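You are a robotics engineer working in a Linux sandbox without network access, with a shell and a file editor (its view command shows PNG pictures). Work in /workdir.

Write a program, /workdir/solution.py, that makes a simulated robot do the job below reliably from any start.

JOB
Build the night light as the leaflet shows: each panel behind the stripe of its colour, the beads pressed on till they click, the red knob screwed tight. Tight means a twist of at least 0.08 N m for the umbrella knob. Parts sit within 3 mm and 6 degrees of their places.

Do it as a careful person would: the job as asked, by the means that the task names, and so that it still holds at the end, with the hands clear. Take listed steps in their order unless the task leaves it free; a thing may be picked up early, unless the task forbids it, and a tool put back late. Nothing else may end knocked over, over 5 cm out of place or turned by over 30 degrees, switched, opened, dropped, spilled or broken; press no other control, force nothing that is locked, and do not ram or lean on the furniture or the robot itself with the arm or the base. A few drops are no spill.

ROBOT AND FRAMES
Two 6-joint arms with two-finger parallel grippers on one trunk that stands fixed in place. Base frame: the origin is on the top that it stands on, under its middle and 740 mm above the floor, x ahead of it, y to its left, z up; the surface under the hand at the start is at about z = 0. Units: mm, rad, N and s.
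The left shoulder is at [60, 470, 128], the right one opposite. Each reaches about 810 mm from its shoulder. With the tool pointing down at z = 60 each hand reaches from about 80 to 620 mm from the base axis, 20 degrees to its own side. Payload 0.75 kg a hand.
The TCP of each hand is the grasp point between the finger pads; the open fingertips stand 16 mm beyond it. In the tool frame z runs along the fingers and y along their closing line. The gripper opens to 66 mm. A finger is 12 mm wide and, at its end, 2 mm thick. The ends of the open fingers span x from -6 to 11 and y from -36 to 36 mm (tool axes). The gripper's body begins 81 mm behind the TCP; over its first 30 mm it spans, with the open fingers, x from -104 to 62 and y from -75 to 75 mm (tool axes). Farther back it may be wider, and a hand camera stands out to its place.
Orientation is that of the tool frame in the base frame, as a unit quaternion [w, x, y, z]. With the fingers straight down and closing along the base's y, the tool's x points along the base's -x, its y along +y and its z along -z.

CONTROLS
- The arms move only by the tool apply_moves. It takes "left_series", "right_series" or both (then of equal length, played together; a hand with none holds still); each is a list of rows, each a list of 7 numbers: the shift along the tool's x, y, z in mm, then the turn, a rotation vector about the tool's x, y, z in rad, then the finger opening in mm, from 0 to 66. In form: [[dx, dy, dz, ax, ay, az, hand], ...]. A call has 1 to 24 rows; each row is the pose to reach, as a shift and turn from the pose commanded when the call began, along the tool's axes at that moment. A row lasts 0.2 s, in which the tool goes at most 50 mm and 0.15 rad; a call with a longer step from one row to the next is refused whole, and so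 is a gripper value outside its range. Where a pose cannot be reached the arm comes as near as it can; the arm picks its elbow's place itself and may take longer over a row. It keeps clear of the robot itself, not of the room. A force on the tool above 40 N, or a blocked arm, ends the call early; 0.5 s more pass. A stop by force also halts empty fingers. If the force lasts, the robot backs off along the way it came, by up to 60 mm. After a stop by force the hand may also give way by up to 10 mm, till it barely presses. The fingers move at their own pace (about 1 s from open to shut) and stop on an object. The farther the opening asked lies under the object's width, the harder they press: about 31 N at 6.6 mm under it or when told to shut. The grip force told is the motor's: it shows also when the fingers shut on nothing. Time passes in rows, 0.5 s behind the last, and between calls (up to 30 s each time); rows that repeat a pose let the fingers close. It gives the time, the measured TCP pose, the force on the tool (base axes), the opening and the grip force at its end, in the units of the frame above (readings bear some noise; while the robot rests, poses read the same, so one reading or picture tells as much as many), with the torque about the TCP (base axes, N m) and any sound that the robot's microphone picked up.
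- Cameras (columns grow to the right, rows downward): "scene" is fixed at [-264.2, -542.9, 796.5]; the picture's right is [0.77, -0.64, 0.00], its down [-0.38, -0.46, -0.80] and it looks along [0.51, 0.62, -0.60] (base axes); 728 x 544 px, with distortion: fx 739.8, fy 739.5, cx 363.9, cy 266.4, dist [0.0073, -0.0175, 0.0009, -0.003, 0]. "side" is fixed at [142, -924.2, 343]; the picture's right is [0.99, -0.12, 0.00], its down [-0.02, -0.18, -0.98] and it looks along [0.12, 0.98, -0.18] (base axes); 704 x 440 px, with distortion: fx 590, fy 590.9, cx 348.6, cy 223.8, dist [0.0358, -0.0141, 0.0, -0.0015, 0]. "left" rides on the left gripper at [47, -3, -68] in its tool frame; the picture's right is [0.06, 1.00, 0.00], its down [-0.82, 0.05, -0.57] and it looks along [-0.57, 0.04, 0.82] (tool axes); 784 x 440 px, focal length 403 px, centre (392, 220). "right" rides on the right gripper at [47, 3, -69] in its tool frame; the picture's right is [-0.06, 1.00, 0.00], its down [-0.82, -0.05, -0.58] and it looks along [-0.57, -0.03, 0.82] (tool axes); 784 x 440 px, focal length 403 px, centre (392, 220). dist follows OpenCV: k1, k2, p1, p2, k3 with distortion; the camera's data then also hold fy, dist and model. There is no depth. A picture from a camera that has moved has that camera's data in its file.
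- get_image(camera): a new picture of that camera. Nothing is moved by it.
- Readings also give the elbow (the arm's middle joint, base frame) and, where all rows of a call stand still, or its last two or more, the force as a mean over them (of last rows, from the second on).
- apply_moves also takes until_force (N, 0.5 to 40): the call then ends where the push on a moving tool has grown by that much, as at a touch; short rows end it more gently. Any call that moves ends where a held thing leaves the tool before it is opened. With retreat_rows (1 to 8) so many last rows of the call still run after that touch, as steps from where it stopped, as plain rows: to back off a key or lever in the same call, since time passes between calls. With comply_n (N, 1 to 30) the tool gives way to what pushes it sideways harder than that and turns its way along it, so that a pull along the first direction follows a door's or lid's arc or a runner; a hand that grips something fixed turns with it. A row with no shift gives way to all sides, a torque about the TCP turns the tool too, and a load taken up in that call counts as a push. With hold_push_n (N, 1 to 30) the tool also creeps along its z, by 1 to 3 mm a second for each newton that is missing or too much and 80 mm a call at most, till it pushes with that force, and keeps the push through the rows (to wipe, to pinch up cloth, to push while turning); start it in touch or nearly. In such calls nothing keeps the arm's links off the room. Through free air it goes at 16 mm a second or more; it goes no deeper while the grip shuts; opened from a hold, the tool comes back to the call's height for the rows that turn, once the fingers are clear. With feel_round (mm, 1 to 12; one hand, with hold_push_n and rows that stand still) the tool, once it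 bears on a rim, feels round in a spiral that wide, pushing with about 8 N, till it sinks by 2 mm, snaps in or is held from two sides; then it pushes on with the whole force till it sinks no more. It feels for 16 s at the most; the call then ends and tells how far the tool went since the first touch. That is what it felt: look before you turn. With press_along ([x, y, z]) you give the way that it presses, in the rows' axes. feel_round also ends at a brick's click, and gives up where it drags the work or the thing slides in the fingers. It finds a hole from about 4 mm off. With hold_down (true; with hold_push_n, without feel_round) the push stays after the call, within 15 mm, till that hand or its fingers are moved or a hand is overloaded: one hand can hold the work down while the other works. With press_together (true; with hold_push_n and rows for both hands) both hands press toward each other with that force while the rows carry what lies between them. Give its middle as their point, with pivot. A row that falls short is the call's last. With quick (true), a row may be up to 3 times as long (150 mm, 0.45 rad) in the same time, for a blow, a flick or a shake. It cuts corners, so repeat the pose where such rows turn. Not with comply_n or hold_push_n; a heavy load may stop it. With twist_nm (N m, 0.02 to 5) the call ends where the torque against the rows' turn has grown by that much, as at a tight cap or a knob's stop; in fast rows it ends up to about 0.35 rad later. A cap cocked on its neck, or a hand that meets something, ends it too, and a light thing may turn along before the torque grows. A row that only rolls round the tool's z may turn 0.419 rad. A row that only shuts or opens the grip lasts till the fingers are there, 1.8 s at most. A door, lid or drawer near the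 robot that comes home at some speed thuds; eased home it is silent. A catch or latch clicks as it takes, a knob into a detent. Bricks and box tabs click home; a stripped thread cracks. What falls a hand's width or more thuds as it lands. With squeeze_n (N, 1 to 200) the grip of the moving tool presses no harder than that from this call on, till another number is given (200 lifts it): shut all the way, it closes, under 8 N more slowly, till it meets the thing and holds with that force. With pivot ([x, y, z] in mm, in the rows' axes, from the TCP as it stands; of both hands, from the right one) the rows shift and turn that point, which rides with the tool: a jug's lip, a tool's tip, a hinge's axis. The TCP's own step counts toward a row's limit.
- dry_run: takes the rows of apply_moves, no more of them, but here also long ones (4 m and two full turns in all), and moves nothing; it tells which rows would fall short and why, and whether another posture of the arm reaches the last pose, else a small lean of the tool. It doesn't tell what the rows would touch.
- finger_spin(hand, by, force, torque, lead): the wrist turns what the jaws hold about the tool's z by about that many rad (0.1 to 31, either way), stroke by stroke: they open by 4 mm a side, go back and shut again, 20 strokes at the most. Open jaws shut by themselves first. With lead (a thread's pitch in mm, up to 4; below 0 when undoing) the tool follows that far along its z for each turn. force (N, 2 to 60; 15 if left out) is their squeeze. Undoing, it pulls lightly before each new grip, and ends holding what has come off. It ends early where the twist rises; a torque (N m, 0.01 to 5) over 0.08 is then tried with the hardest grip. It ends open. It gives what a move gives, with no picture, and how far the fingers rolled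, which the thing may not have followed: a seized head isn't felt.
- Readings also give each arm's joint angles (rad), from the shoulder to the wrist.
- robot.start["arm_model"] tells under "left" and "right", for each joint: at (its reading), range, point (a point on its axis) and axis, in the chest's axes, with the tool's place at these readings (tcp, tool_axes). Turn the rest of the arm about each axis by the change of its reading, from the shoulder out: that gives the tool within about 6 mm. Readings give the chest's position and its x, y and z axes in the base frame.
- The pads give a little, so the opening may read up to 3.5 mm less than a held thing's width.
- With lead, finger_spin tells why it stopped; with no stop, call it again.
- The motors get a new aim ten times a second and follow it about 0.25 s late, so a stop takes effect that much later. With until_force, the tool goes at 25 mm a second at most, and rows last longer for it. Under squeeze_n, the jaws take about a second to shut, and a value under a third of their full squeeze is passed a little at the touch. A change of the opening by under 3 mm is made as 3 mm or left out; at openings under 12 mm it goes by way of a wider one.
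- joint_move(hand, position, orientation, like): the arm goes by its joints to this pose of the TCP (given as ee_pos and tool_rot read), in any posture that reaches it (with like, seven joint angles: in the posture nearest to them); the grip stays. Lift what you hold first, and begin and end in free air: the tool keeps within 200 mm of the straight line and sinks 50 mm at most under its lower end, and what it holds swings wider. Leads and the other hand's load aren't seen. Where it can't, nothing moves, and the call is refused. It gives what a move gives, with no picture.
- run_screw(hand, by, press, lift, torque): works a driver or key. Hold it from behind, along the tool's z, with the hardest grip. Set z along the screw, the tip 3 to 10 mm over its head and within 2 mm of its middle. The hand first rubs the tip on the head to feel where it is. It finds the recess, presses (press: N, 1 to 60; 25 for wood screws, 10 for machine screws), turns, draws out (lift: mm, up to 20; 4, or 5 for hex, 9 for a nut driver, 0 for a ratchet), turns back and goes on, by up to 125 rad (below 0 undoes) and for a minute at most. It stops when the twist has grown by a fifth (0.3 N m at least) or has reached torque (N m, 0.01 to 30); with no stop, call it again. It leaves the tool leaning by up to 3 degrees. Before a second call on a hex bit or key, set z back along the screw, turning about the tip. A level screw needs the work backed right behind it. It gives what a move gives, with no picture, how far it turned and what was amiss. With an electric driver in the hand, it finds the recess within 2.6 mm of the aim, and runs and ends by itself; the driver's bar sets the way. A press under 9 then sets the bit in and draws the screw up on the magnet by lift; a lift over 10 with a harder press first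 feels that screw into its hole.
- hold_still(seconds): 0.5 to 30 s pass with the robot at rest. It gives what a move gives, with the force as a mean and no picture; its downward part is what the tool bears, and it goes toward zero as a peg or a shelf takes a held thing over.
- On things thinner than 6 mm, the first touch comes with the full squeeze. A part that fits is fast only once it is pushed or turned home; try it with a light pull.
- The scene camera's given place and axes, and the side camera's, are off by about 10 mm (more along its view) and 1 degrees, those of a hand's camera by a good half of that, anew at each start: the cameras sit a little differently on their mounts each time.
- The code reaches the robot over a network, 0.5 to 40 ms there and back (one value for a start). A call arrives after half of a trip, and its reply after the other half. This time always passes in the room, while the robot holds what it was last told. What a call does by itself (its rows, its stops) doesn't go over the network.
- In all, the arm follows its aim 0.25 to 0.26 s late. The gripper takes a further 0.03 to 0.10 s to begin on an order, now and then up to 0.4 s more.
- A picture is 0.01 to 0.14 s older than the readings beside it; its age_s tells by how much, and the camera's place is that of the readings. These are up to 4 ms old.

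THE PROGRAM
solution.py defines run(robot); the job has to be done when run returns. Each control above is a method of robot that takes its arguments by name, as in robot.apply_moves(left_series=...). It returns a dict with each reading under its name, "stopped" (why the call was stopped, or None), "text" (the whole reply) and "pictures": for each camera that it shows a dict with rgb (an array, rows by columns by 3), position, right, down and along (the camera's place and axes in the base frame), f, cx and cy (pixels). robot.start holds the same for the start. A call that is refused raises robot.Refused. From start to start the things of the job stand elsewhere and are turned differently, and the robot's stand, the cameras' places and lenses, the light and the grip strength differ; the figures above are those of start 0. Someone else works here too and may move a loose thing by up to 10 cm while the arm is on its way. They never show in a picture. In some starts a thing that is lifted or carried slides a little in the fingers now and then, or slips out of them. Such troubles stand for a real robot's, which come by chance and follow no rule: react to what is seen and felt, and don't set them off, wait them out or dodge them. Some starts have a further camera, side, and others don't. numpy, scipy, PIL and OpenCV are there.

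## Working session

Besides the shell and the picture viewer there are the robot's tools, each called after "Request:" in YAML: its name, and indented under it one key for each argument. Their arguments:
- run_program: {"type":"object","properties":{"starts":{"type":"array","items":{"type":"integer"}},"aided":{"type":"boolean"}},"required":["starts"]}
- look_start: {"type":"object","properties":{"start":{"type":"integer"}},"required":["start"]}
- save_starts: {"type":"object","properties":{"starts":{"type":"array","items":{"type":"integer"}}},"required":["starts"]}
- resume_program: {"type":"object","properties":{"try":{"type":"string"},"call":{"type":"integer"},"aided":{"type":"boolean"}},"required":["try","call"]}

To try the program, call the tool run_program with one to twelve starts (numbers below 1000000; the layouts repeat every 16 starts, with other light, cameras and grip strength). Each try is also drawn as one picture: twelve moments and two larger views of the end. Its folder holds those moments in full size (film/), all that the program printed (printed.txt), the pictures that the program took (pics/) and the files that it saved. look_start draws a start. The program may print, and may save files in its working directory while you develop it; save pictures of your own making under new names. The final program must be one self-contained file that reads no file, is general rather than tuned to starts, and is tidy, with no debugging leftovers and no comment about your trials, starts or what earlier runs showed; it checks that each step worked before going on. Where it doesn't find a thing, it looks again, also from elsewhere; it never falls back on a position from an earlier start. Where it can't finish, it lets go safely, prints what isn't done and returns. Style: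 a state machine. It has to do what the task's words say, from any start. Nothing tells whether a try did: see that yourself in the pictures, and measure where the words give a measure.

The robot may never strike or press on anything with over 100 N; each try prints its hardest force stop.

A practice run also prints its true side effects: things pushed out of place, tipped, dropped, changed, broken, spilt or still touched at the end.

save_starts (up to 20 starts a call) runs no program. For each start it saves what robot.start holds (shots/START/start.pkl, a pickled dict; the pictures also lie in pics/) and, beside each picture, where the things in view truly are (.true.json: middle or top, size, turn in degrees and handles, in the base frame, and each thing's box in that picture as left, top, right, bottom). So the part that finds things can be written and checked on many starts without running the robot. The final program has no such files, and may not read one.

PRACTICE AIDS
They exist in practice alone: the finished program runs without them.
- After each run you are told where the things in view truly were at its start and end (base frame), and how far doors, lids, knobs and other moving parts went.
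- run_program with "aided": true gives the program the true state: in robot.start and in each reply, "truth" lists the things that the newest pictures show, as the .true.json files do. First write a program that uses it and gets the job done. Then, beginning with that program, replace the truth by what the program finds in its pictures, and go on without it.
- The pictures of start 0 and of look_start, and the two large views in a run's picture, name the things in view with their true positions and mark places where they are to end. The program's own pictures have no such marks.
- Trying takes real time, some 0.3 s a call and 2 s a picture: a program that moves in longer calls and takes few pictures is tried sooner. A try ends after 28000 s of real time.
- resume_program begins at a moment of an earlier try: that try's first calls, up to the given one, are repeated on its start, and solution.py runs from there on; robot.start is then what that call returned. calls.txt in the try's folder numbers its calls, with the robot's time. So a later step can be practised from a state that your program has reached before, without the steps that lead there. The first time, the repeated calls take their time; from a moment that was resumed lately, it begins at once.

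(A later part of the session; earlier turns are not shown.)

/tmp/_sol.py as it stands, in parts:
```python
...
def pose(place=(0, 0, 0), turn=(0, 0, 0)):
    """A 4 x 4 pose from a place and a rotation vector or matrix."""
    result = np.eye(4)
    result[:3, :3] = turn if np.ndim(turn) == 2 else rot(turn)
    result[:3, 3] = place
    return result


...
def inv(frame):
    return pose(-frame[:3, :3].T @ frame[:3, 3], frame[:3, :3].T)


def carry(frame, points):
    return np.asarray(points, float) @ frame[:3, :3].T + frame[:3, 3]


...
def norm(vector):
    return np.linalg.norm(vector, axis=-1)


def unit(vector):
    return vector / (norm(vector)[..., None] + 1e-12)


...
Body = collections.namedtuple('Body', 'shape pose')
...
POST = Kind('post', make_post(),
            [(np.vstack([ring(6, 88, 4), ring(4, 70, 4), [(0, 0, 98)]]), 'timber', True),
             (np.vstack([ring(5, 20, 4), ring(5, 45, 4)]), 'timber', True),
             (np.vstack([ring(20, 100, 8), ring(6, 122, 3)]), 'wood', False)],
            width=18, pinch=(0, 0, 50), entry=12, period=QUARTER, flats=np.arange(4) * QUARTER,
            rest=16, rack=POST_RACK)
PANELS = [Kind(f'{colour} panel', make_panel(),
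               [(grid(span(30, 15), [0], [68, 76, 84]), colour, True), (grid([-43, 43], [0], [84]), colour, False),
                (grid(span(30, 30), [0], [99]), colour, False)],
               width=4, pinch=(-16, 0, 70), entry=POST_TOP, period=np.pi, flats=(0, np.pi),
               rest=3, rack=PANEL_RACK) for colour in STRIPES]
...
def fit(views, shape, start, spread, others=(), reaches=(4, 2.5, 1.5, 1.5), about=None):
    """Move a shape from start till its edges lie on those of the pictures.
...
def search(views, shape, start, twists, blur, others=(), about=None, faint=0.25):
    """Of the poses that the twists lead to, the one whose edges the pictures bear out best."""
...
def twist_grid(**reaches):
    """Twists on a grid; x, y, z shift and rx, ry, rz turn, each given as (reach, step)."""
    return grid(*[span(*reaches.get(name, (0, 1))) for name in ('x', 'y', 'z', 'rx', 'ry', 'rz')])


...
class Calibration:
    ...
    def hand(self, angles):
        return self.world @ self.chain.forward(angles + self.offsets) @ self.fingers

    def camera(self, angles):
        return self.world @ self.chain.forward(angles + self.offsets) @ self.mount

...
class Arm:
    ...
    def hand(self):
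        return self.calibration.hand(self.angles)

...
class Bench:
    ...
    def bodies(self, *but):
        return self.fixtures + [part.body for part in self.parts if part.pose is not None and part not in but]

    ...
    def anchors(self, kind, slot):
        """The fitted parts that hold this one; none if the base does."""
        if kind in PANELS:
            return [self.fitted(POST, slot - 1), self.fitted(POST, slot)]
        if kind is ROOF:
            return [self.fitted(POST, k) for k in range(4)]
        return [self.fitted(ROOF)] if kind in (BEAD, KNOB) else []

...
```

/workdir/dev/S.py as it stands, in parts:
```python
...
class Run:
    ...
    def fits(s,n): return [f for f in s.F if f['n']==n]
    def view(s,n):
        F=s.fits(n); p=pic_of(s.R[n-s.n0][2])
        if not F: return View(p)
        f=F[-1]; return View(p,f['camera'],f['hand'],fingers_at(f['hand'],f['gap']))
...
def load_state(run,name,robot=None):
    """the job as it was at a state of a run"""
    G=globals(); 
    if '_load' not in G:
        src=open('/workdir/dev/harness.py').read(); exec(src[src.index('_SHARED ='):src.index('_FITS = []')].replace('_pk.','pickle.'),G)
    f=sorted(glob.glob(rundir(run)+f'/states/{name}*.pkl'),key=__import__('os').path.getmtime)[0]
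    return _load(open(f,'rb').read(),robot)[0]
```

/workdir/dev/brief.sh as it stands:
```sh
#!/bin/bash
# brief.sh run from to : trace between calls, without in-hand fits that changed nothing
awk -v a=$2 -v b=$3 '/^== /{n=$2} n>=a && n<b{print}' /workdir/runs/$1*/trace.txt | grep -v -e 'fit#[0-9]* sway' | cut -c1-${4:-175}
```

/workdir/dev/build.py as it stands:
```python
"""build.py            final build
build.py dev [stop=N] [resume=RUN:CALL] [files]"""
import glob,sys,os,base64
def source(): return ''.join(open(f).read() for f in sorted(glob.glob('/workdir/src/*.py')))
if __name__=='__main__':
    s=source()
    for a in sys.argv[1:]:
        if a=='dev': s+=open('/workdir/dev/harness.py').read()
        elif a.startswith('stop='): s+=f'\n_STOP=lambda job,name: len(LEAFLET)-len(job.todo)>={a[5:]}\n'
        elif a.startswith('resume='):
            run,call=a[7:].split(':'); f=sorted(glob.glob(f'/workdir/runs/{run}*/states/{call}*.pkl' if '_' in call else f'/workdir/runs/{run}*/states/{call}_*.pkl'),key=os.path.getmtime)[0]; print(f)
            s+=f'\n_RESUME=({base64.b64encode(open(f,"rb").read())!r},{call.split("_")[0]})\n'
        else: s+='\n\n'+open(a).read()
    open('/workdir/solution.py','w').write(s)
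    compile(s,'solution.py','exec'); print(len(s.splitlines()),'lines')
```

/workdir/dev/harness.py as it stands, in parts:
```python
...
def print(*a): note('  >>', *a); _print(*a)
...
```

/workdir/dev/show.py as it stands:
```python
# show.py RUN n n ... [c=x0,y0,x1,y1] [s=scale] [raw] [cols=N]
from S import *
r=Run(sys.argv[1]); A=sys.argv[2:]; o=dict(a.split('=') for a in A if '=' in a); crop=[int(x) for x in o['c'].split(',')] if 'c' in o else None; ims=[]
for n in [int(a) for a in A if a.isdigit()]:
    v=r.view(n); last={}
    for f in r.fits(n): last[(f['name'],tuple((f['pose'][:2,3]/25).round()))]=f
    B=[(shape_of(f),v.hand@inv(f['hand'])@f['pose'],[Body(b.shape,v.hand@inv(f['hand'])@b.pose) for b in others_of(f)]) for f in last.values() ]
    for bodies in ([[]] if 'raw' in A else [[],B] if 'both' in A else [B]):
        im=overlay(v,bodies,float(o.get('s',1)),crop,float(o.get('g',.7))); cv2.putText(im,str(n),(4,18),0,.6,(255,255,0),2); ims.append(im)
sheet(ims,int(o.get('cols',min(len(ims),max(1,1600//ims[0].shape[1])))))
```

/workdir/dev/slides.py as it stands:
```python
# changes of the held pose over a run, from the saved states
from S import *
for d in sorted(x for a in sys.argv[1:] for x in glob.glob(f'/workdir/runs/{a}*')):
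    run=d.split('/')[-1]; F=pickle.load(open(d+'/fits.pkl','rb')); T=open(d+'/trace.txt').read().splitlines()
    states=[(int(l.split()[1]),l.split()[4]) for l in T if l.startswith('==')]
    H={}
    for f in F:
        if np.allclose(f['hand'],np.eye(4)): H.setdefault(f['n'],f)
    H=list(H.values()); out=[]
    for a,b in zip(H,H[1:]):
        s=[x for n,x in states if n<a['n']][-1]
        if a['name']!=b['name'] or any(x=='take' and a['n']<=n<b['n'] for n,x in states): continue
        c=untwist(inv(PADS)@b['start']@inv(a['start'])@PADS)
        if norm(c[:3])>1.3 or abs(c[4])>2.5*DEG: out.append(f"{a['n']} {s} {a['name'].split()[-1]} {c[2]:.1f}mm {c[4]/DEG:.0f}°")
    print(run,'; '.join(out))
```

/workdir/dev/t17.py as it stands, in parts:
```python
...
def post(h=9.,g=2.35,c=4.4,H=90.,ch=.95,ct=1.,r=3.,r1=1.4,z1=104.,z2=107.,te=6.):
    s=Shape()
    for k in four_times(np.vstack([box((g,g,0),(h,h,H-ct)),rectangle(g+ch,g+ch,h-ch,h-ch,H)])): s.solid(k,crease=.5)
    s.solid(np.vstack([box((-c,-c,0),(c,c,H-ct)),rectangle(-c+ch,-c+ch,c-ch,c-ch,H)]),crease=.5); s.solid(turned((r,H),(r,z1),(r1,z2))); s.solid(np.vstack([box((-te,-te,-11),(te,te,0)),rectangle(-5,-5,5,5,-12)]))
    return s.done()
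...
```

```bash
cd /workdir/dev; export OMP_NUM_THREADS=1 OPENBLAS_NUM_THREADS=1; sh brief.sh 025_start70 228 305 | grep -v "locate_held" | cut -c1-190 | head -90; python3 slides.py 025 | grep -E "start(70|67|62)"
```

```text
== 231 t=272 real=500 inspect green panel 1
    fit#232 review other v1 s0.88 n564 [-0.32 -0.04  0.31 -0.11 -0.05  0.02]
    fit#232 locate_over green panel v1 s0.81 n88 [-0.63 -2.03  0.17 -1.05 -0.05 -0.03]
    fit#232 locate_over green panel v1 s0.95 n83 [ 0.19 -0.51 -0.52 -0.15 -0.67  0.15]
== 232 t=272 real=501 advance green panel 1
== 232 t=272 real=501 choose yellow panel 2
== 232 t=272 real=501 approach yellow panel 2
  move#233 travel x21 to [283.9 405.5 114.5] err [-0.11 -0.66  1.12 -0.04  0.13 -0.35] F [0.7 1.  2.9] gap 22.9
    fit#235 locate yellow panel v1 s0.95 n101 [-0.36  0.13  0.32 -0.21 -0.13 -0.11]
== 235 t=278 real=512 take yellow panel 2
  move#236 take x3 to [283.3 406.2  89.7] err [ 0.88 -0.17  0.32 -0.04  0.04  0.17] F [ 0.2 -0.4  2.7] gap 22.9
    fit#237 refit yellow panel v1 s0.97 n110 [-0.15 -0.3  -0.18 -0.1  -0.1   0.05]
  move#238 take x2 to [283.5 406.4  82.8] err [ 0.06  0.21  0.45  0.06  0.07 -0.23] F [1.2 0.1 2.2] gap 22.9
    fit#239 refit yellow panel v1 s0.96 n111 [ 0.16  0.01  0.01 -0.07 -0.18 -0.01]
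  move#242 get_clear x2 to [283.3 407.2 104.6] err [-0.46  0.58 -0.67 -0.07 -0.12  0.35] F [ 0.5 -0.7 -3.6] gap 2.9
== 243 t=282 real=519 bring yellow panel 2
  move#244 travel x14 to [268.  182.1 218. ] err [-0.05  1.18 -2.2   0.42 -0.06 -0.23] F [-0.7  2.6  0.7] gap 2.9 off [  0.09   1.77 118.89]
    fit#246 review other v1 s0.92 n104 [ 0.05  0.04  0.12  0.03  0.02 -0.01]
== 246 t=287 real=525 line_up yellow panel 2
  move#247 line_up x4 to [267.5 181.9 194.8] err [-0.12  0.19 -0.51 -0.02  0.21 -0.09] F [0.7 0.5 2.7] gap 2.9 off [-0.39  0.16 97.49]
  move#248 line_up x2 to [267.5 181.9 189.3] err [ 0.24 -0.21  0.2  -0.11  0.14 -0.  ] F [0.6 0.6 1.8] gap 2.9 off [ 0.05 -0.37 92.68]
    fit#249 review other v1 s0.86 n132 [ 0.29  0.37  0.25  0.13 -0.01  0.02]
== 249 t=290 real=528 insert yellow panel 2
  move#250 lower_to x2 to [267.2 181.5 183. ] err [-0.07  0.68 -0.73 -0.12  0.24 -0.17] F [0.4 0.8 2.3] gap 2.9 off [-0.38  0.51 85.25]
    fit#251 review other v1 s0.72 n125 [ 0.35  0.14  0.1   0.09 -0.05 -0.01]
  move#252 lower_to x2 to [267.5 181.7 176.8] err [-0.09 -0.26 -0.93 -0.05  0.17 -0.1 ] F [-1.  -0.3  2.5] gap 2.9 off [-0.31 -0.33 79.06]
    fit#253 review other v1 s0.71 n132 [ 0.49  0.62  0.43  0.2  -0.19 -0.03]
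  move#254 lower_to x3 to [266.4 181.6 167. ] err [-0.09  0.52 -0.71  0.03  0.3  -0.03] F [ 2.9 -4.1  1.2] gap 2.9 off [-0.49  0.56 69.3 ]
    fit#255 review other v1 s0.67 n134 [ 0.05  0.03 -0.26 -0.03 -0.14 -0.1 ]
  move#256 lower_to x8 to [266.5 182.1 136.4] err [-0.08  0.28  0.14  0.17 -0.05 -0.02] F [0.7 0.5 3. ] gap 2.9 off [-0.01  0.52 40.18]
    fit#257 review other v1 s0.62 n181 [-1.45  0.03 -0.1   0.02  0.56  0.59]
  move#258 lower_to x11 to [268.1 181.6  96. ] err [ 1.16 -2.08  5.92 -0.54 -0.54 -0.01] F [-2.2  2.6 16.9] gap 3.0 off [ 1.91 -2.82  4.83]
    fit#259 review other v1 s0.76 n373 [-0.84 -0.29  0.6   0.1   0.6  -0.09]
  move#260 lower_to7 x2 to [267.7 181.3  96.7] err [ 1.59 -1.81  5.11 -0.52 -0.36 -0.04] F [-1.9  3.3 18.9] gap 3.0 off [ 2.1  -2.54  4.02]
    fit#261 review other v1 s0.79 n370 [-0.78  0.1   0.77  0.4   0.64 -0.15]
  move#262 insert x12 to [269.1 180.2 195.8] err [-1.3   0.15 -0.3   0.08  0.11 -0.28] F [ 0.  -0.1 -2.7] gap 2.9 off [-1.49 -0.85 97.72]
== 262 t=303 real=557 line_up yellow panel 2
  move#263 line_up x1 to [268.3 181.1 195.8] err [-0.59  0.6  -0.85 -0.09  0.25 -0.19] F [ 4.8 -5.4  1.4] gap 2.9 off [-0.9   0.48 97.13]
  move#264 line_up x2 to [268.3 181.1 190.3] err [-0.22 -0.64 -0.93 -0.02  0.18 -0.27] F [ 0.5 -1.   1.8] gap 2.9 off [-0.41 -0.67 91.56]
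    fit#265 review other v1 s0.68 n139 [ 0.74  0.47  0.19  0.29 -0.35  0.07]
  move#266 line_up x1 to [267.  181.2 195.3] err [-0.25  0.26 -0.32  0.21 -0.18  0.01] F [ 0.6 -1.4 -3. ] gap 2.9 off [ 0.01  0.57 97.72]
  move#267 line_up x2 to [267.  181.2 189.8] err [ 0.26 -0.4  -2.    0.14  0.08  0.07] F [0.  0.7 1. ] gap 2.9 off [ 0.14 -0.2  90.53]
    fit#268 review other v1 s0.87 n138 [ 0.59  0.38  0.3   0.12 -0.1  -0.03]
== 268 t=307 real=563 insert yellow panel 2
  move#269 lower_to x2 to [267.4 181.9 183.6] err [ 0.12 -0.78 -0.98  0.4   0.12  0.17] F [ 0.5 -0.6  2.2] gap 2.9 off [-0.07 -0.21 85.1 ]
    fit#270 review other v1 s0.87 n139 [ 0.45  0.45 -0.09  0.02  0.03  0.01]
  move#271 lower_to x2 to [267.5 181.9 177.3] err [ 0.75 -0.61 -0.45 -0.05  0.12  0.21] F [ 3.7 -4.7  1.3] gap 2.9 off [ 0.53 -0.68 79.54]
    fit#272 review other v1 s0.90 n147 [-0.4   0.01  0.08  0.05  0.06 -0.02]
  move#273 lower_to x3 to [267.7 181.9 167.5] err [ 0.21 -0.44 -0.11 -0.07 -0.06  0.2 ] F [0.5 1.  1.4] gap 2.9 off [ 0.26 -0.53 69.88]
    fit#274 review other v1 s0.86 n160 [-0.13 -0.08  0.06  0.07  0.06 -0.04]
  move#275 lower_to x8 to [267.6 181.8 137.5] err [ 0.1   0.11 -0.37 -0.03 -0.08 -0.04] F [-0.9  0.6  2. ] gap 2.9 off [ 0.22  0.07 39.62]
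    fit#276 review other v1 s0.82 n225 [ 0.48  0.07  0.32  0.06 -0.17 -0.05]
  move#277 lower_to x11 to [267.1 181.9  96.6] err [ 1.66 -0.61  5.4  -0.54 -0.37 -0.08] F [ 0.   2.  16.8] gap 3.0 off [ 2.2  -1.36  4.3 ]
    fit#278 review other v1 s0.81 n365 [ 0.24 -0.24  1.02 -0.11 -0.11  0.02]
  move#279 lower_to7 x2 to [267.3 182.2  97.5] err [ 1.3  -0.84  4.28 -0.39 -0.21 -0.08] F [-0.2  0.4 18.4] gap 3.0 off [ 1.61 -1.39  3.21]
    fit#280 review other v1 s0.82 n347 [ 0.62 -0.41  0.8  -0.08 -0.1  -0.05]
  move#281 insert x12 to [268.  182.  196.2] err [-0.41 -0.63  0.36  0.01 -0.03 -0.03] F [ 0.8 -1.  -3.4] gap 2.9 off [ 0.31 -0.59 98.36]
== 281 t=320 real=587 line_up yellow panel 2
  move#282 line_up x1 to [266.9 181.6 196.2] err [ 0.16  0.05 -0.5   0.01 -0.   -0.21] F [ 3.6 -4.4  1.4] gap 2.9 off [ 0.2   0.06 97.5 ]
  move#283 line_up x2 to [266.9 181.6 190.7] err [-0.09 -0.39 -1.07  0.05 -0.08  0.11] F [ 0.4 -0.5  2.5] gap 2.9 off [ 0.01 -0.32 91.44]
    fit#284 review other v1 s0.92 n133 [-0.28  1.28  0.06  0.77 -0.1   0.81]
  move#285 line_up x1 to [267.  179.7 195.1] err [ 0.22 -0.5  -1.45 -0.01 -0.03  0.23] F [-2.8  4.2 -3. ] gap 2.9 off [ 0.21 -0.51 96.54]
  move#286 line_up x2 to [267.  179.7 189.6] err [-0.22 -0.2  -0.16  0.08  0.06  0.09] F [ 1.7 -1.4  2. ] gap 2.9 off [-0.31 -0.09 92.35]
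    fit#287 review other v1 s0.71 n165 [ 0.95  0.46  0.68  0.37 -0.34 -0.05]
== 287 t=323 real=593 insert yellow panel 2
  move#288 lower_to x2 to [266.3 180.2 183.5] err [ 0.01 -0.1  -0.81 -0.03 -0.09  0.06] F [0.6 0.4 2.4] gap 2.9 off [ 0.13 -0.14 85.19]
    fit#289 review other v1 s0.78 n167 [ 0.79  0.18  0.66 -0.04 -0.47 -0.33]
  move#290 lower_to x2 to [266.1 181.4 176.1] err [-0.3   0.49 -0.29 -0.05  0.08  0.13] F [ 4.1 -4.5  0.9] gap 2.9 off [-0.43  0.42 79.7 ]
    fit#291 review other v1 s0.71 n157 [ 1.08  0.42  1.12  0.55 -0.74 -0.15]
  move#292 lower_to x3 to [265.5 180.4 166.4] err [ 0.95  0.23 -1.23  0.37  0.25  0.14] F [-0.3 -0.1  2.2] gap 2.9 off [ 0.57  0.73 68.84]
    fit#293 review other v1 s0.57 n167 [ 0.9   0.44  0.75  0.44 -0.48  0.04]
  move#294 lower_to x8 to [266.3 180.4 136.2] err [ 0.31 -0.51 -0.98 -0.02  0.13  0.01] F [-0.2 -0.6  2.7] gap 2.9 off [ 0.13 -0.53 39.01]
    fit#295 review other v1 s0.47 n220 [ 0.76  0.23  0.56  0.13 -0.26 -0.01]
  move#296 lower_to x11 to [266.2 180.3  94.4] err [ 2.56 -3.16  7.33 -1.11 -0.41  0.4 ] F [ 0.   0.3 17. ] gap 3.0 off [ 3.05 -4.67  6.13]
    fit#297 review other v1 s0.33 n363 [ 0.23 -0.36  0.6  -0.28 -0.09 -0.08]
  move#298 lower_to7 x2 to [266.6 180.7  98.3] err [ 1.08 -3.02  3.22 -0.34 -0.24  0.65] F [ 0.8 -3.1 16.3] gap 3.0 off [ 1.3  -3.5   2.16]
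    fit#299 review other v1 s0.38 n312 [-0.57  1.74 -0.93  0.87  0.41  0.09]
  move#300 let_go x1 to [267.4 178.4 101.4] err [ 0.06 -0.73  0.31  0.07 -0.04  0.19] F [-0.1  0.9  2.4] gap 2.9 off [ 1.58 -3.36  2.34]
  move#302 let_go x3 to [266.3 181.  134.5] err [-0.73 -0.47 -0.41  0.02 -0.07  0.1 ] F [ 0.1 -1.8 -4.3] gap 22.9
== 302 t=337 real=618 inspect yellow panel 2
    fit#303 review other v1 s0.85 n530 [ 0.06 -0.22  0.55 -0.09 -0.09 -0.33]
    fit#303 locate_over yellow panel v1 s0.96 n83 [-0.28 -0.58  1.17 -0.13 -0.15 -1.31]
    fit#303 locate_over yellow panel v1 s0.96 n82 [ 0.03  0.41 -0.47 -0.13  0.26 -1.31]
== 303 t=337 real=619 advance yellow panel 2
== 303 t=337 real=619 choose pink panel 3
== 303 t=337 real=619 approach pink panel 3
  move#304 travel x13 to [367.7 408.3 114.8] err [-0.32 -1.05 -1.13  0.18  0.15  0.27] F [ 0.5 -0.1  2.9] gap 22.9
    fit#306 locate pink panel v1 s0.96 n99 [ 0.33  0.36  0.63  0.07 -0.12  0.14]
025_start62 467 insert roof -0.3mm -3°; 469 insert roof -0.4mm -4°; 475 line_up roof -0.6mm -7°; 509 insert roof 2.9mm -7°; 512 recover roof 1.2mm -1°; 530 bring roof 6.0mm -0°; 537 insert roof -0.7mm -6°; 557 insert roof -0.1mm -5°; 559 insert roof 0.6mm -6°
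025_start67 318 insert panel -0.5mm 6°; 321 recover panel 3.6mm -3°; 336 line_up panel 1.8mm -1°; 338 insert panel 1.1mm -1°; 395 bring bead 1.4mm -1°
025_start70 297 insert panel 4.0mm -2°
```

```bash
cd /workdir/dev; export OMP_NUM_THREADS=1 OPENBLAS_NUM_THREADS=1; python3 show.py 025_start70 257 259 278 297 299 303 raw cols=2; sh brief.sh 025_start67 308 345 | grep -v "locate_held" | cut -c1-170 | head -40
```

```text
== 308 t=332 real=589 insert pink panel 3
  move#309 lower_to x2 to [282.8 144.7 181.5] err [0.44 0.03 0.15 0.06 0.09 0.08] F [ 0.7 -0.3  3. ] gap 2.9 off [ 0.31  0.12 86.13]
    fit#310 review other v1 s0.88 n234 [ 0.44  0.32 -0.15  0.16 -0.15 -0.1 ]
  move#311 lower_to x2 to [282.6 144.9 175.4] err [ 0.6  -0.48 -0.37 -0.13 -0.03  0.18] F [ 2.1 -3.1  3. ] gap 2.9 off [ 0.65 -0.62 79.64]
    fit#312 review other v1 s0.90 n244 [ 0.11  0.38  0.03  0.09 -0.18  0.12]
  move#313 lower_to x3 to [282.8 144.8 165.6] err [-0.25  0.63 -0.01 -0.2  -0.03  0.03] F [ 0.6 -0.1  2.7] gap 2.9 off [-0.2   0.36 70.  ]
    fit#314 review other v1 s0.92 n238 [ 0.55  0.12  0.01  0.08 -0.19 -0.01]
  move#315 lower_to x8 to [282.7 144.9 135.6] err [-0.29  0.37 -0.21 -0.15 -0.03  0.09] F [ 0.5 -0.9  2.9] gap 2.9 off [-0.25  0.19 39.8 ]
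    fit#316 review other v1 s0.88 n333 [ 0.35  0.55  0.54 -0.04 -0.34  0.17]
  move#317 lower_to x11 to [282.3 145.   95.2] err [-1.14 -2.74  6.85 -0.35 -0.15  0.2 ] F [-0.9 -0.6 17.2] gap 3.1 off [-0.94 -3.17  5.88]
  >> pink panel, insert: the part has shifted in the fingers
== 318 t=341 real=606 recover pink panel 3
  move#320 get_clear x9 to [281.3 142.  207. ] err [0.67 0.56 0.02 0.14 0.19 0.24] F [-0.1 -0.7 -3.2] gap 2.9
== 321 t=344 real=612 bring pink panel 3
  move#322 travel x2 to [281.4 145.2 220.4] err [ 0.08 -0.51  0.16  0.    0.3   0.06] F [ 0.1 -0.5 -3.3] gap 2.9 off [ -0.35  -0.49 121.09]
    fit#324 review other v1 s0.97 n155 [ 0.25  0.06  0.21  0.26 -0.23 -0.05]
== 324 t=347 real=618 line_up pink panel 3
  move#325 line_up x5 to [281.8 144.5 196.8] err [-0.81  0.41 -0.59  0.03 -0.11 -0.26] F [ 0.2 -0.8  2.6] gap 2.9 off [-0.64  0.39 97.44]
  move#326 line_up x2 to [281.8 144.5 191.3] err [-0.92 -0.09 -0.07  0.14  0.23 -0.15] F [ 0.5 -0.6  3. ] gap 2.9 off [-1.25  0.08 92.37]
    fit#327 review other v1 s0.91 n215 [ 0.02  0.3  -0.1   0.29  0.06 -0.08]
  move#328 line_up x1 to [282.2 144.2 196.5] err [-0.44  0.18 -0.03  0.04  0.22  0.1 ] F [-4.3  5.3 -3.2] gap 2.9 off [-0.76  0.26 97.91]
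  move#329 line_up x2 to [282.2 144.2 191. ] err [-0.93 -0.42 -0.05 -0.08  0.22  0.08] F [ 0.8 -0.3  2.9] gap 2.9 off [-1.25 -0.51 92.4 ]
    fit#330 review other v1 s0.92 n215 [-0.03 -0.02 -0.09  0.28  0.04  0.03]
  move#331 line_up x1 to [282.2 144.2 196.5] err [-0.67 -0.54  0.33 -0.06 -0.01  0.02] F [ 0.2 -0.6 -3.1] gap 2.9 off [-0.65 -0.63 98.34]
  move#332 line_up x2 to [282.2 144.2 191. ] err [-0.57 -0.04 -0.27 -0.06 -0.01  0.  ] F [ 0.2 -0.8  2.7] gap 2.9 off [-0.56 -0.13 92.24]
    fit#333 review other v1 s0.95 n199 [-0.08  0.17 -0.01  0.33  0.03  0.02]
  move#334 line_up x1 to [282.1 144.3 196.6] err [-1.09  0.99 -1.37  0.31  0.22  0.01] F [-4.1  4.7 -2.3] gap 2.9 off [-1.41  1.44 96.58]
  move#335 line_up x2 to [282.1 144.3 191.1] err [-0.3   0.19  0.01  0.08  0.11 -0.12] F [ 0.5 -0.3  2.5] gap 2.9 off [-0.45  0.28 92.48]
    fit#336 review other v1 s0.95 n221 [ 0.11  0.36 -0.01  0.33  0.04 -0.05]
== 336 t=356 real=634 insert pink panel 3
  move#337 lower_to x2 to [281.2 144.2 186.3] err [ 1.15 -0.71 -1.28  0.03  0.03  0.19] F [-0.7  1.9 -0.1] gap 2.9 off [ 1.1  -0.62 84.71]
    fit#338 review other v1 s0.90 n255 [ 0.09  0.87 -0.16  0.46  0.07 -0.01]
  move#339 lower_to x2 to [280.7 144.2 181.1] err [ 0.88 -0.17 -0.09  0.08 -0.28  0.18] F [-0.3 -0.7  2. ] gap 2.9 off [ 1.29 -0.01 79.99]
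    fit#340 review other v1 s0.88 n259 [-0.11  0.46  0.03  0.24  0.01  0.08]
  move#341 lower_to x3 to [280.6 144.4 171.4] err [ 0.63  0.13 -0.05  0.12 -0.27  0.06] F [ 0.4 -0.6  2.6] gap 2.9 off [ 1.03  0.33 70.02]
    fit#342 review other v1 s0.85 n259 [ 0.16  0.1  -0.25  0.1  -0.01 -0.05]
  move#343 lower_to x8 to [280.7 144.7 141.3] err [ 0.52 -0.5  -0.67  0.09 -0.26  0.05] F [ 0.1 -1.1  2.5] gap 2.9 off [ 0.9  -0.35 39.39]
    fit#344 review other v1 s0.84 n348 [-0.12  0.04  0.68  0.15  0.13 -0.  ]
  move#345 lower_to x10 to [280.8 144.7 101.2] err [ 0.37 -0.49  0.92  0.22 -0.24  0.02] F [ 0.7 -0.6  4.2] gap 2.9 off [ 0.73 -0.16 -0.01]
    fit#346 review other v1 s0.83 n393 [-0.34  0.26  0.42  0.   -0.02  0.1 ]
```

View /workdir/v/a.png

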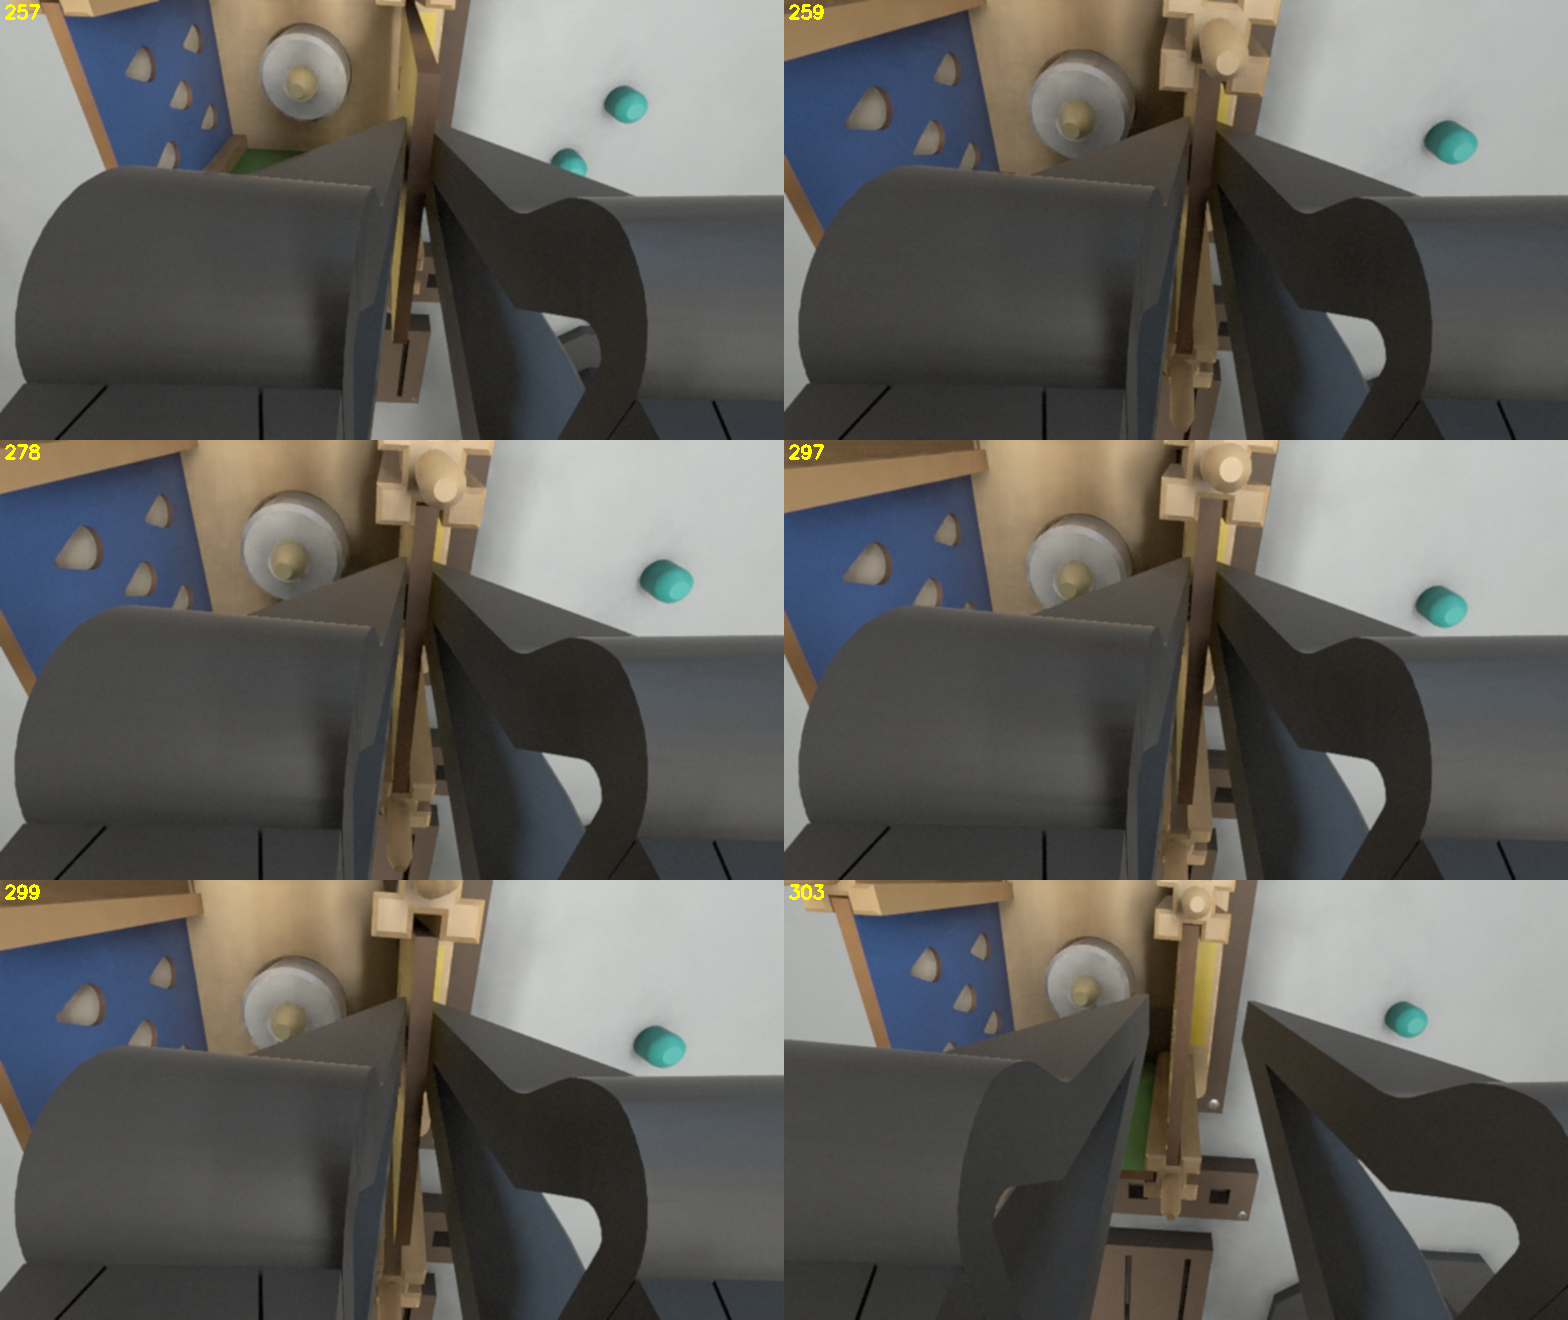

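```bash
cd /workdir/dev; export OMP_NUM_THREADS=1 OPENBLAS_NUM_THREADS=1; sed -n 1,140p harness.py; cat ../src/10_geometry.py
```

```text
# ======================= development harness =======================
import pickle as _pk, os as _os, time as _tm, zlib as _zl, base64 as _b64, sys as _sys, traceback as _tb
np.set_printoptions(precision=2, suppress=True, linewidth=200)
_RESUME = None
_STOP = None
_LOG = []
def note(*a):
    line = ' '.join(str(x) for x in a); _LOG.append(line)
    with open('trace.txt', 'a') as f: f.write(line + '\n')
_print = print
def print(*a): note('  >>', *a); _print(*a)
class Rec:
    def __init__(s, robot):
        s._r = robot; s.start = robot.start; s.Refused = robot.Refused; s.n = 0
        s.f = open('rec.pkl', 'wb'); s._put(('start', {}, robot.start))
    def _put(s, item):
        _pk.dump(item, s.f); s.f.flush()
    def __getattr__(s, name):
        fn = getattr(s._r, name)
        def call(**kw):
            s.n += 1
            try: r = fn(**kw)
            except s.Refused as e:
                s._put((name, kw, ('refused', str(e)))); note('REFUSED', s.n, e); raise
            if name == 'get_image': s._put((name, kw, {**r, 'pictures': {c: {**p, 'rgb': None} for c, p in r['pictures'].items()}}))
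            else:
                s._put((name, kw, r)); p = prose(r)
                if r['stopped'] or p or name not in ('apply_moves', 'joint_move') or len(kw) > 1 and name == 'apply_moves': note('  !!', s.n, name, r['stopped'], p)
            return r
        return call
def prose(r): return ' | '.join(l for l in r['text'].splitlines() if not l.startswith(('left_', 'right_', 'chest', 'time_s', 'left joints', 'right joints')))
def six(t): return (np.r_[t[:3], t[3:] / DEG]).round(2)
def _name(shape):
    for k in (POST, *PANELS, LIGHT, ROOF, BEAD, KNOB):
        if k.shape is shape: return k.name
    return 'plate' if shape is PLATE else 'other'
_SHARED = [PLATE, JIG, TRUNK, ARM_FOOT] + [x for k in (POST, *PANELS, LIGHT, ROOF, BEAD, KNOB) for x in (k, k.shape, k.rack) if x is not None]
_CLASSES = {c.__name__: c for c in (Job, Arm, Bench, Part, Chain, Calibration, Friction, Body, Fit)}
def _dump(job, state, robot):
    import io
    class P(_pk.Pickler):
        def persistent_id(s, o):
            if o is robot: return ('robot',)
            if isinstance(o, View): return ('none',)
            if isinstance(o, type) and o.__name__ in _CLASSES: return ('class', o.__name__)
            if isinstance(o, dict) and 'text' in o and 'stopped' in o and 'pictures' in o: return ('reply', {k: v for k, v in o.items() if k != 'pictures'})
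            for i, x in enumerate(_SHARED):
                if o is x: return ('shared', i)
        def reducer_override(s, o):
            if type(o) in (Body, Fit): return type(o), tuple(o)
            return NotImplemented
    b = io.BytesIO(); P(b, 2).dump((job, state)); return b.getvalue()
def _load(data, robot):
    import io
    class U(_pk.Unpickler):
        def persistent_load(s, p): return {'robot': lambda: robot, 'none': lambda: None, 'class': lambda: _CLASSES[p[1]], 'reply': lambda: p[1], 'shared': lambda: _SHARED[p[1]]}[p[0]]()
    return U(io.BytesIO(data)).load()
_FITS = []
def _instrument(robot, job):
    global fit
    plain = fit; look = Arm.look; follow = Arm.follow
    def fit(views, shape, start, spread, others=(), *a, **k):
        f = plain(views, shape, start, spread, others, *a, **k)
        if getattr(views[-1], 'n', None) and job.bench and _sys._getframe(2).f_code.co_name != 'discover':
            v = views[-1]; about = v.hand @ PADS if _sys._getframe(1).f_code.co_name in ('locate_held', 'sway') else start
            note(f'    fit#{v.n} {_sys._getframe(1).f_code.co_name} {_name(shape)} v{len(views)} s{f.share:.2f} n{f.count}', six(untwist(inv(about) @ f.pose @ inv(start) @ about)))
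            _FITS.append(dict(n=v.n, name=_name(shape), start=start, pose=f.pose, camera=v.camera, hand=v.hand, gap=job.arm.gap, others=[(_SHARED.index(b.shape), b.pose) for b in others if any(b.shape is x for x in _SHARED)]))
        return f
    def look2(s):
        v = look(s); v.n = robot.n; return v
    def follow2(s, *paths, **k):
        r = follow(s, *paths, **k)
        if job.bench:
            goal = paths[-1][-1]; e = np.r_[s.hand[:3, 3] - goal[:3, 3], untwist(s.hand @ inv(goal))[3:]]
            f = _sys._getframe(1)
            while f.f_code.co_name == 'move': f = f.f_back
            who = f.f_code.co_name
            note(f'  move#{robot.n} {who}{k.get("push") or ""} x{sum(map(len, paths))} to', goal[:3, 3].round(1), 'err', six(e), 'F', s.reading('contact_force'), 'gap', s.gap, *(('off', job.off_seat()) if job.held is not None and who not in ('take', 'get_clear') else ()))
        return r
    Arm.look = look2; Arm.follow = follow2
def run(robot):
    robot = Rec(robot); t0 = _tm.time()
    if _RESUME:
        job, name, robot.n = *_load(_b64.b64decode(_RESUME[0]), robot), _RESUME[1]; state = getattr(job, name); job.__dict__.setdefault('shunned', []); job.__dict__.setdefault('steps', 0)
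        for k, v in Job.__dict__.get('_defaults', {}).items(): job.__dict__.setdefault(k, v)
    else: job = Job(robot); state = job.start
    _instrument(robot, job); _os.makedirs('states', exist_ok=True)
    try:
        while state:
            note(f'== {robot.n} t={job.arm.reply["time_s"]:.0f} real={_tm.time()-t0:.0f} {state.__name__}', *((job.kind.name, job.todo[0][1]) if job.todo else ()))
            open(f'states/{robot.n}_{state.__name__}.pkl', 'wb').write(_dump(job, state.__name__, robot))
            if _STOP and _STOP(job, state.__name__): break
            was = state.__name__
            state = job.step(state) if hasattr(job, 'step') else state()
            if was == 'start' and job.bench:
                note('plate', job.bench.plate[:3, 3], yaw_of(job.bench.plate) / DEG, [(p.kind.name, None if p.pose is None else p.pose[:2, 3].round().tolist()) for p in job.bench.parts])
    except Exception:
        note(_tb.format_exc()); print(_tb.format_exc()[-600:])
    _pk.dump(_FITS, open('fits.pkl', 'wb'))
    print('left', len(job.todo), 'calls', robot.n, 'sim', job.arm.reply['time_s'], 'real', round(_tm.time() - t0))
"""Builds the night light with the left arm: light, posts, panels, roof, beads and knob, in the leaflet's order.

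The arm's readings are some degrees off, so the program first calibrates arm and hand camera on views of the
night light's base. Parts are then found by colour and placed by fitting their edges in the hand camera's
pictures: on the table, between the fingers, and in their seats. The state machine is the class Job, at the end.
Lengths are in mm and angles in rad; a pose is a 4 x 4 matrix in the base frame unless said otherwise.
"""
import collections
import contextlib
import copy
import dataclasses
import functools
import heapq
import itertools
import re

import cv2
import numpy as np
from scipy.spatial import ConvexHull
from scipy.spatial.transform import Rotation

# ---------------------------------------------------------------- geometry

X, Y, Z = np.eye(3)
DEG = np.pi / 180
QUARTER = np.pi / 2


def rot(vector):
    return cv2.Rodrigues(np.asarray(vector, float))[0]


def pose(place=(0, 0, 0), turn=(0, 0, 0)):
    """A 4 x 4 pose from a place and a rotation vector or matrix."""
    result = np.eye(4)
    result[:3, :3] = turn if np.ndim(turn) == 2 else rot(turn)
    result[:3, 3] = place
    return result


def upright(place, yaw=0.0):
    return pose(place, Z * yaw)


def inv(frame):
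    return pose(-frame[:3, :3].T @ frame[:3, 3], frame[:3, :3].T)


def carry(frame, points):
    return np.asarray(points, float) @ frame[:3, :3].T + frame[:3, 3]


def twist(six):
    return pose(six[:3], six[3:])


def untwist(frame):
    return np.r_[frame[:3, 3], Rotation.from_matrix(frame[:3, :3]).as_rotvec()]


def adjoint(frame):
    """Turns a small twist along the frame's axes into one along the axes it is given in."""
    turn = frame[:3, :3]
    return np.block([[turn, np.cross(np.eye(3), frame[:3, 3]) @ turn], [0 * turn, turn]])


def shifted(frame, by):
    return pose(by) @ frame


def stretch(one, other):
    """How far apart two poses of the hand are, with turns counted at its edge."""
    turn = np.arccos(np.clip((np.trace(one[:3, :3].T @ other[:3, :3]) - 1) / 2, -1, 1))
    return np.hypot(norm(one[:3, 3] - other[:3, 3]), 80 * turn)


def yaw_of(frame):
    return np.arctan2(frame[1, 0], frame[0, 0])


def lean_of(frame):
    return np.arccos(np.clip(frame[2, 2], -1, 1))


def wrap(angle, period=2 * np.pi):
    return (angle + period / 2) % period - period / 2


def norm(vector):
    return np.linalg.norm(vector, axis=-1)


def unit(vector):
    return vector / (norm(vector)[..., None] + 1e-12)


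def grid(*axes):
    return np.stack(np.meshgrid(*axes, indexing='ij'), -1).reshape(-1, len(axes))


def span(reach, step):
    return np.arange(-round(reach / step), round(reach / step) + 1) * float(step)


def hand_pose(place, yaw=0.0, tilt=(0, 0, 0)):
    """Fingers down, camera looking toward yaw, then tilted about the base's axes."""
    return pose(place, rot(tilt) @ rot(Z * yaw) @ np.diag([-1.0, 1.0, -1.0]))
```

```bash
cd /workdir/dev; export OMP_NUM_THREADS=1 OPENBLAS_NUM_THREADS=1; cat > t41.py <<'E'
from S import *
import re,os
def leanfit(view,post,others):
    start=search([view],POST.shape,post.pose,twist_grid(rx=(0.12,0.008),ry=(0.12,0.008)),1.5,others)
    return fit([view],POST.shape,start,[0.7,0.7,0.5,0.03,0.03,0.02],others,(5,3,2,1.5))
out=[]
for d in sorted(glob.glob('/workdir/runs/02[3-5]_start*'))[int(sys.argv[1])::2]:
    name=d.split('/')[-1]; r=Run(name); T=open(d+'/trace.txt').read()
    for m in re.finditer(r'== (\d+) t=\d+ real=\d+ inspect (\w+ panel) (\d)',T):
        n=int(m[1]); job=load_state(name,f'{n}_inspect'); k=int(m[3]); posts=job.bench.anchors(PANELS[k],k)
        ns=sorted({f['n'] for f in r.F if f['n']<=n+1})[-3:]; row=[]
        for i in ns:
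            v=r.view(i); F=r.fits(i); H=[f for f in F if 'panel' in f['name']]
            load=[Body(PANELS[k].shape,v.hand@inv(H[-1]['hand'])@H[-1]['pose'])]
            posts.sort(key=lambda p:norm(p.pose[:3,3]-v.camera[:3,3]))
            fs=[leanfit(v,p,job.bench.bodies(p,job.part)+load) for p in posts]
            tops=[carry(f.pose,Z*90) for f in fs]; out_dir=unit(posts[0].pose[:3,3]-posts[1].pose[:3,3])
            row+= [fs[0].share,fs[0].count,(tops[0]-carry(posts[0].pose,Z*90))@out_dir,fs[1].share,fs[1].count,norm(tops[0]-tops[1])-84]
        out.append((name,n,row))
pickle.dump(out,open(f'/tmp/t41_{sys.argv[1]}.pkl','wb'))
E
python3 t41.py 0 & python3 t41.py 1; wait; python3 - <<'E'
import pickle,numpy as np
np.set_printoptions(precision=2,suppress=True,linewidth=220)
O=pickle.load(open('/tmp/t41_0.pkl','rb'))+pickle.load(open('/tmp/t41_1.pkl','rb'))
A=np.array([o[2] for o in O if 'start62' not in o[0] or o[1]<270]); print(len(A))
print(np.percentile(A,[0,2,10,50,90,98,100],axis=0))
for o in O:
    if 'start62' in o[0] or o[2][17]>2.5 or o[2][8]>2.5: print(o[0],o[1],np.array(o[2]))
E
```

```text
118
[[  0.17  34.   -10.85   0.     0.   -11.39   0.16  39.   -10.35   0.     0.    -9.05   0.25  33.    -7.88   0.73 216.    -6.06]
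 [  0.3   76.    -1.78   0.     0.    -9.01   0.28 125.46  -0.26   0.13   9.18  -2.25   0.38  90.76  -3.4    0.75 228.06  -0.3 ]
 [  0.76  97.7   -0.27   0.     5.1   -5.42   0.77 171.4   -0.12   0.63  74.     0.11   0.76 121.    -0.81   0.78 242.     0.47]
 [  0.83 184.     0.08   0.58  27.     0.71   0.83 230.    -0.01   0.81 116.5    0.64   0.84 203.5   -0.12   0.85 256.     0.85]
 [  0.88 244.     1.7    0.9   53.    10.28   0.87 277.3    0.07   0.89 143.     3.85   0.89 255.     0.18   0.91 267.6    1.18]
 [  0.93 262.32   3.74   0.96 109.32  12.94   0.89 314.66   2.59   0.91 161.62  10.95   0.91 278.98   0.35   0.92 282.32   1.39]
 [  0.94 292.     6.76   1.   121.    15.53   0.92 321.     6.13   0.94 169.    15.6    0.92 286.     0.54   0.96 286.     1.58]]
024_start58 342 [  0.83 135.     0.06   0.89  18.     7.16   0.72 218.     2.67   0.66 134.     3.37   0.76 247.    -0.2    0.75 242.     0.22]
025_start62 206 [  0.82 250.    -0.27   0.31  13.    -6.29   0.85 265.    -0.18   0.86 116.     0.4    0.78 252.    -0.07   0.88 261.     0.77]
025_start62 237 [  0.83 247.     0.02   0.86  22.    -0.16   0.84 263.     0.     0.83 108.     0.15   0.83 255.     0.32   0.8  259.     0.45]
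025_start62 276 [  0.81 255.     6.92   0.86 151.    14.26   0.84 258.     5.86   0.84 146.    11.41   0.81 219.     7.87   0.85 265.    19.73]
025_start62 309 [  0.89 219.     9.52   0.86 120.    17.53   0.86 249.     8.06   0.89  88.    10.95   0.85 213.     7.75   0.79 169.     9.98]
025_start68 333 [  0.37  41.     2.69   0.32  56.     7.62   0.36  39.     4.5    0.79 153.     6.12   0.47  43.     0.17   0.84 263.     1.39]
025_start70 302 [  0.87 134.     3.24   0.87  97.    12.44   0.89 100.     6.13   0.82  80.    15.6    0.83 148.    -1.46   0.86 242.    -0.11]
```

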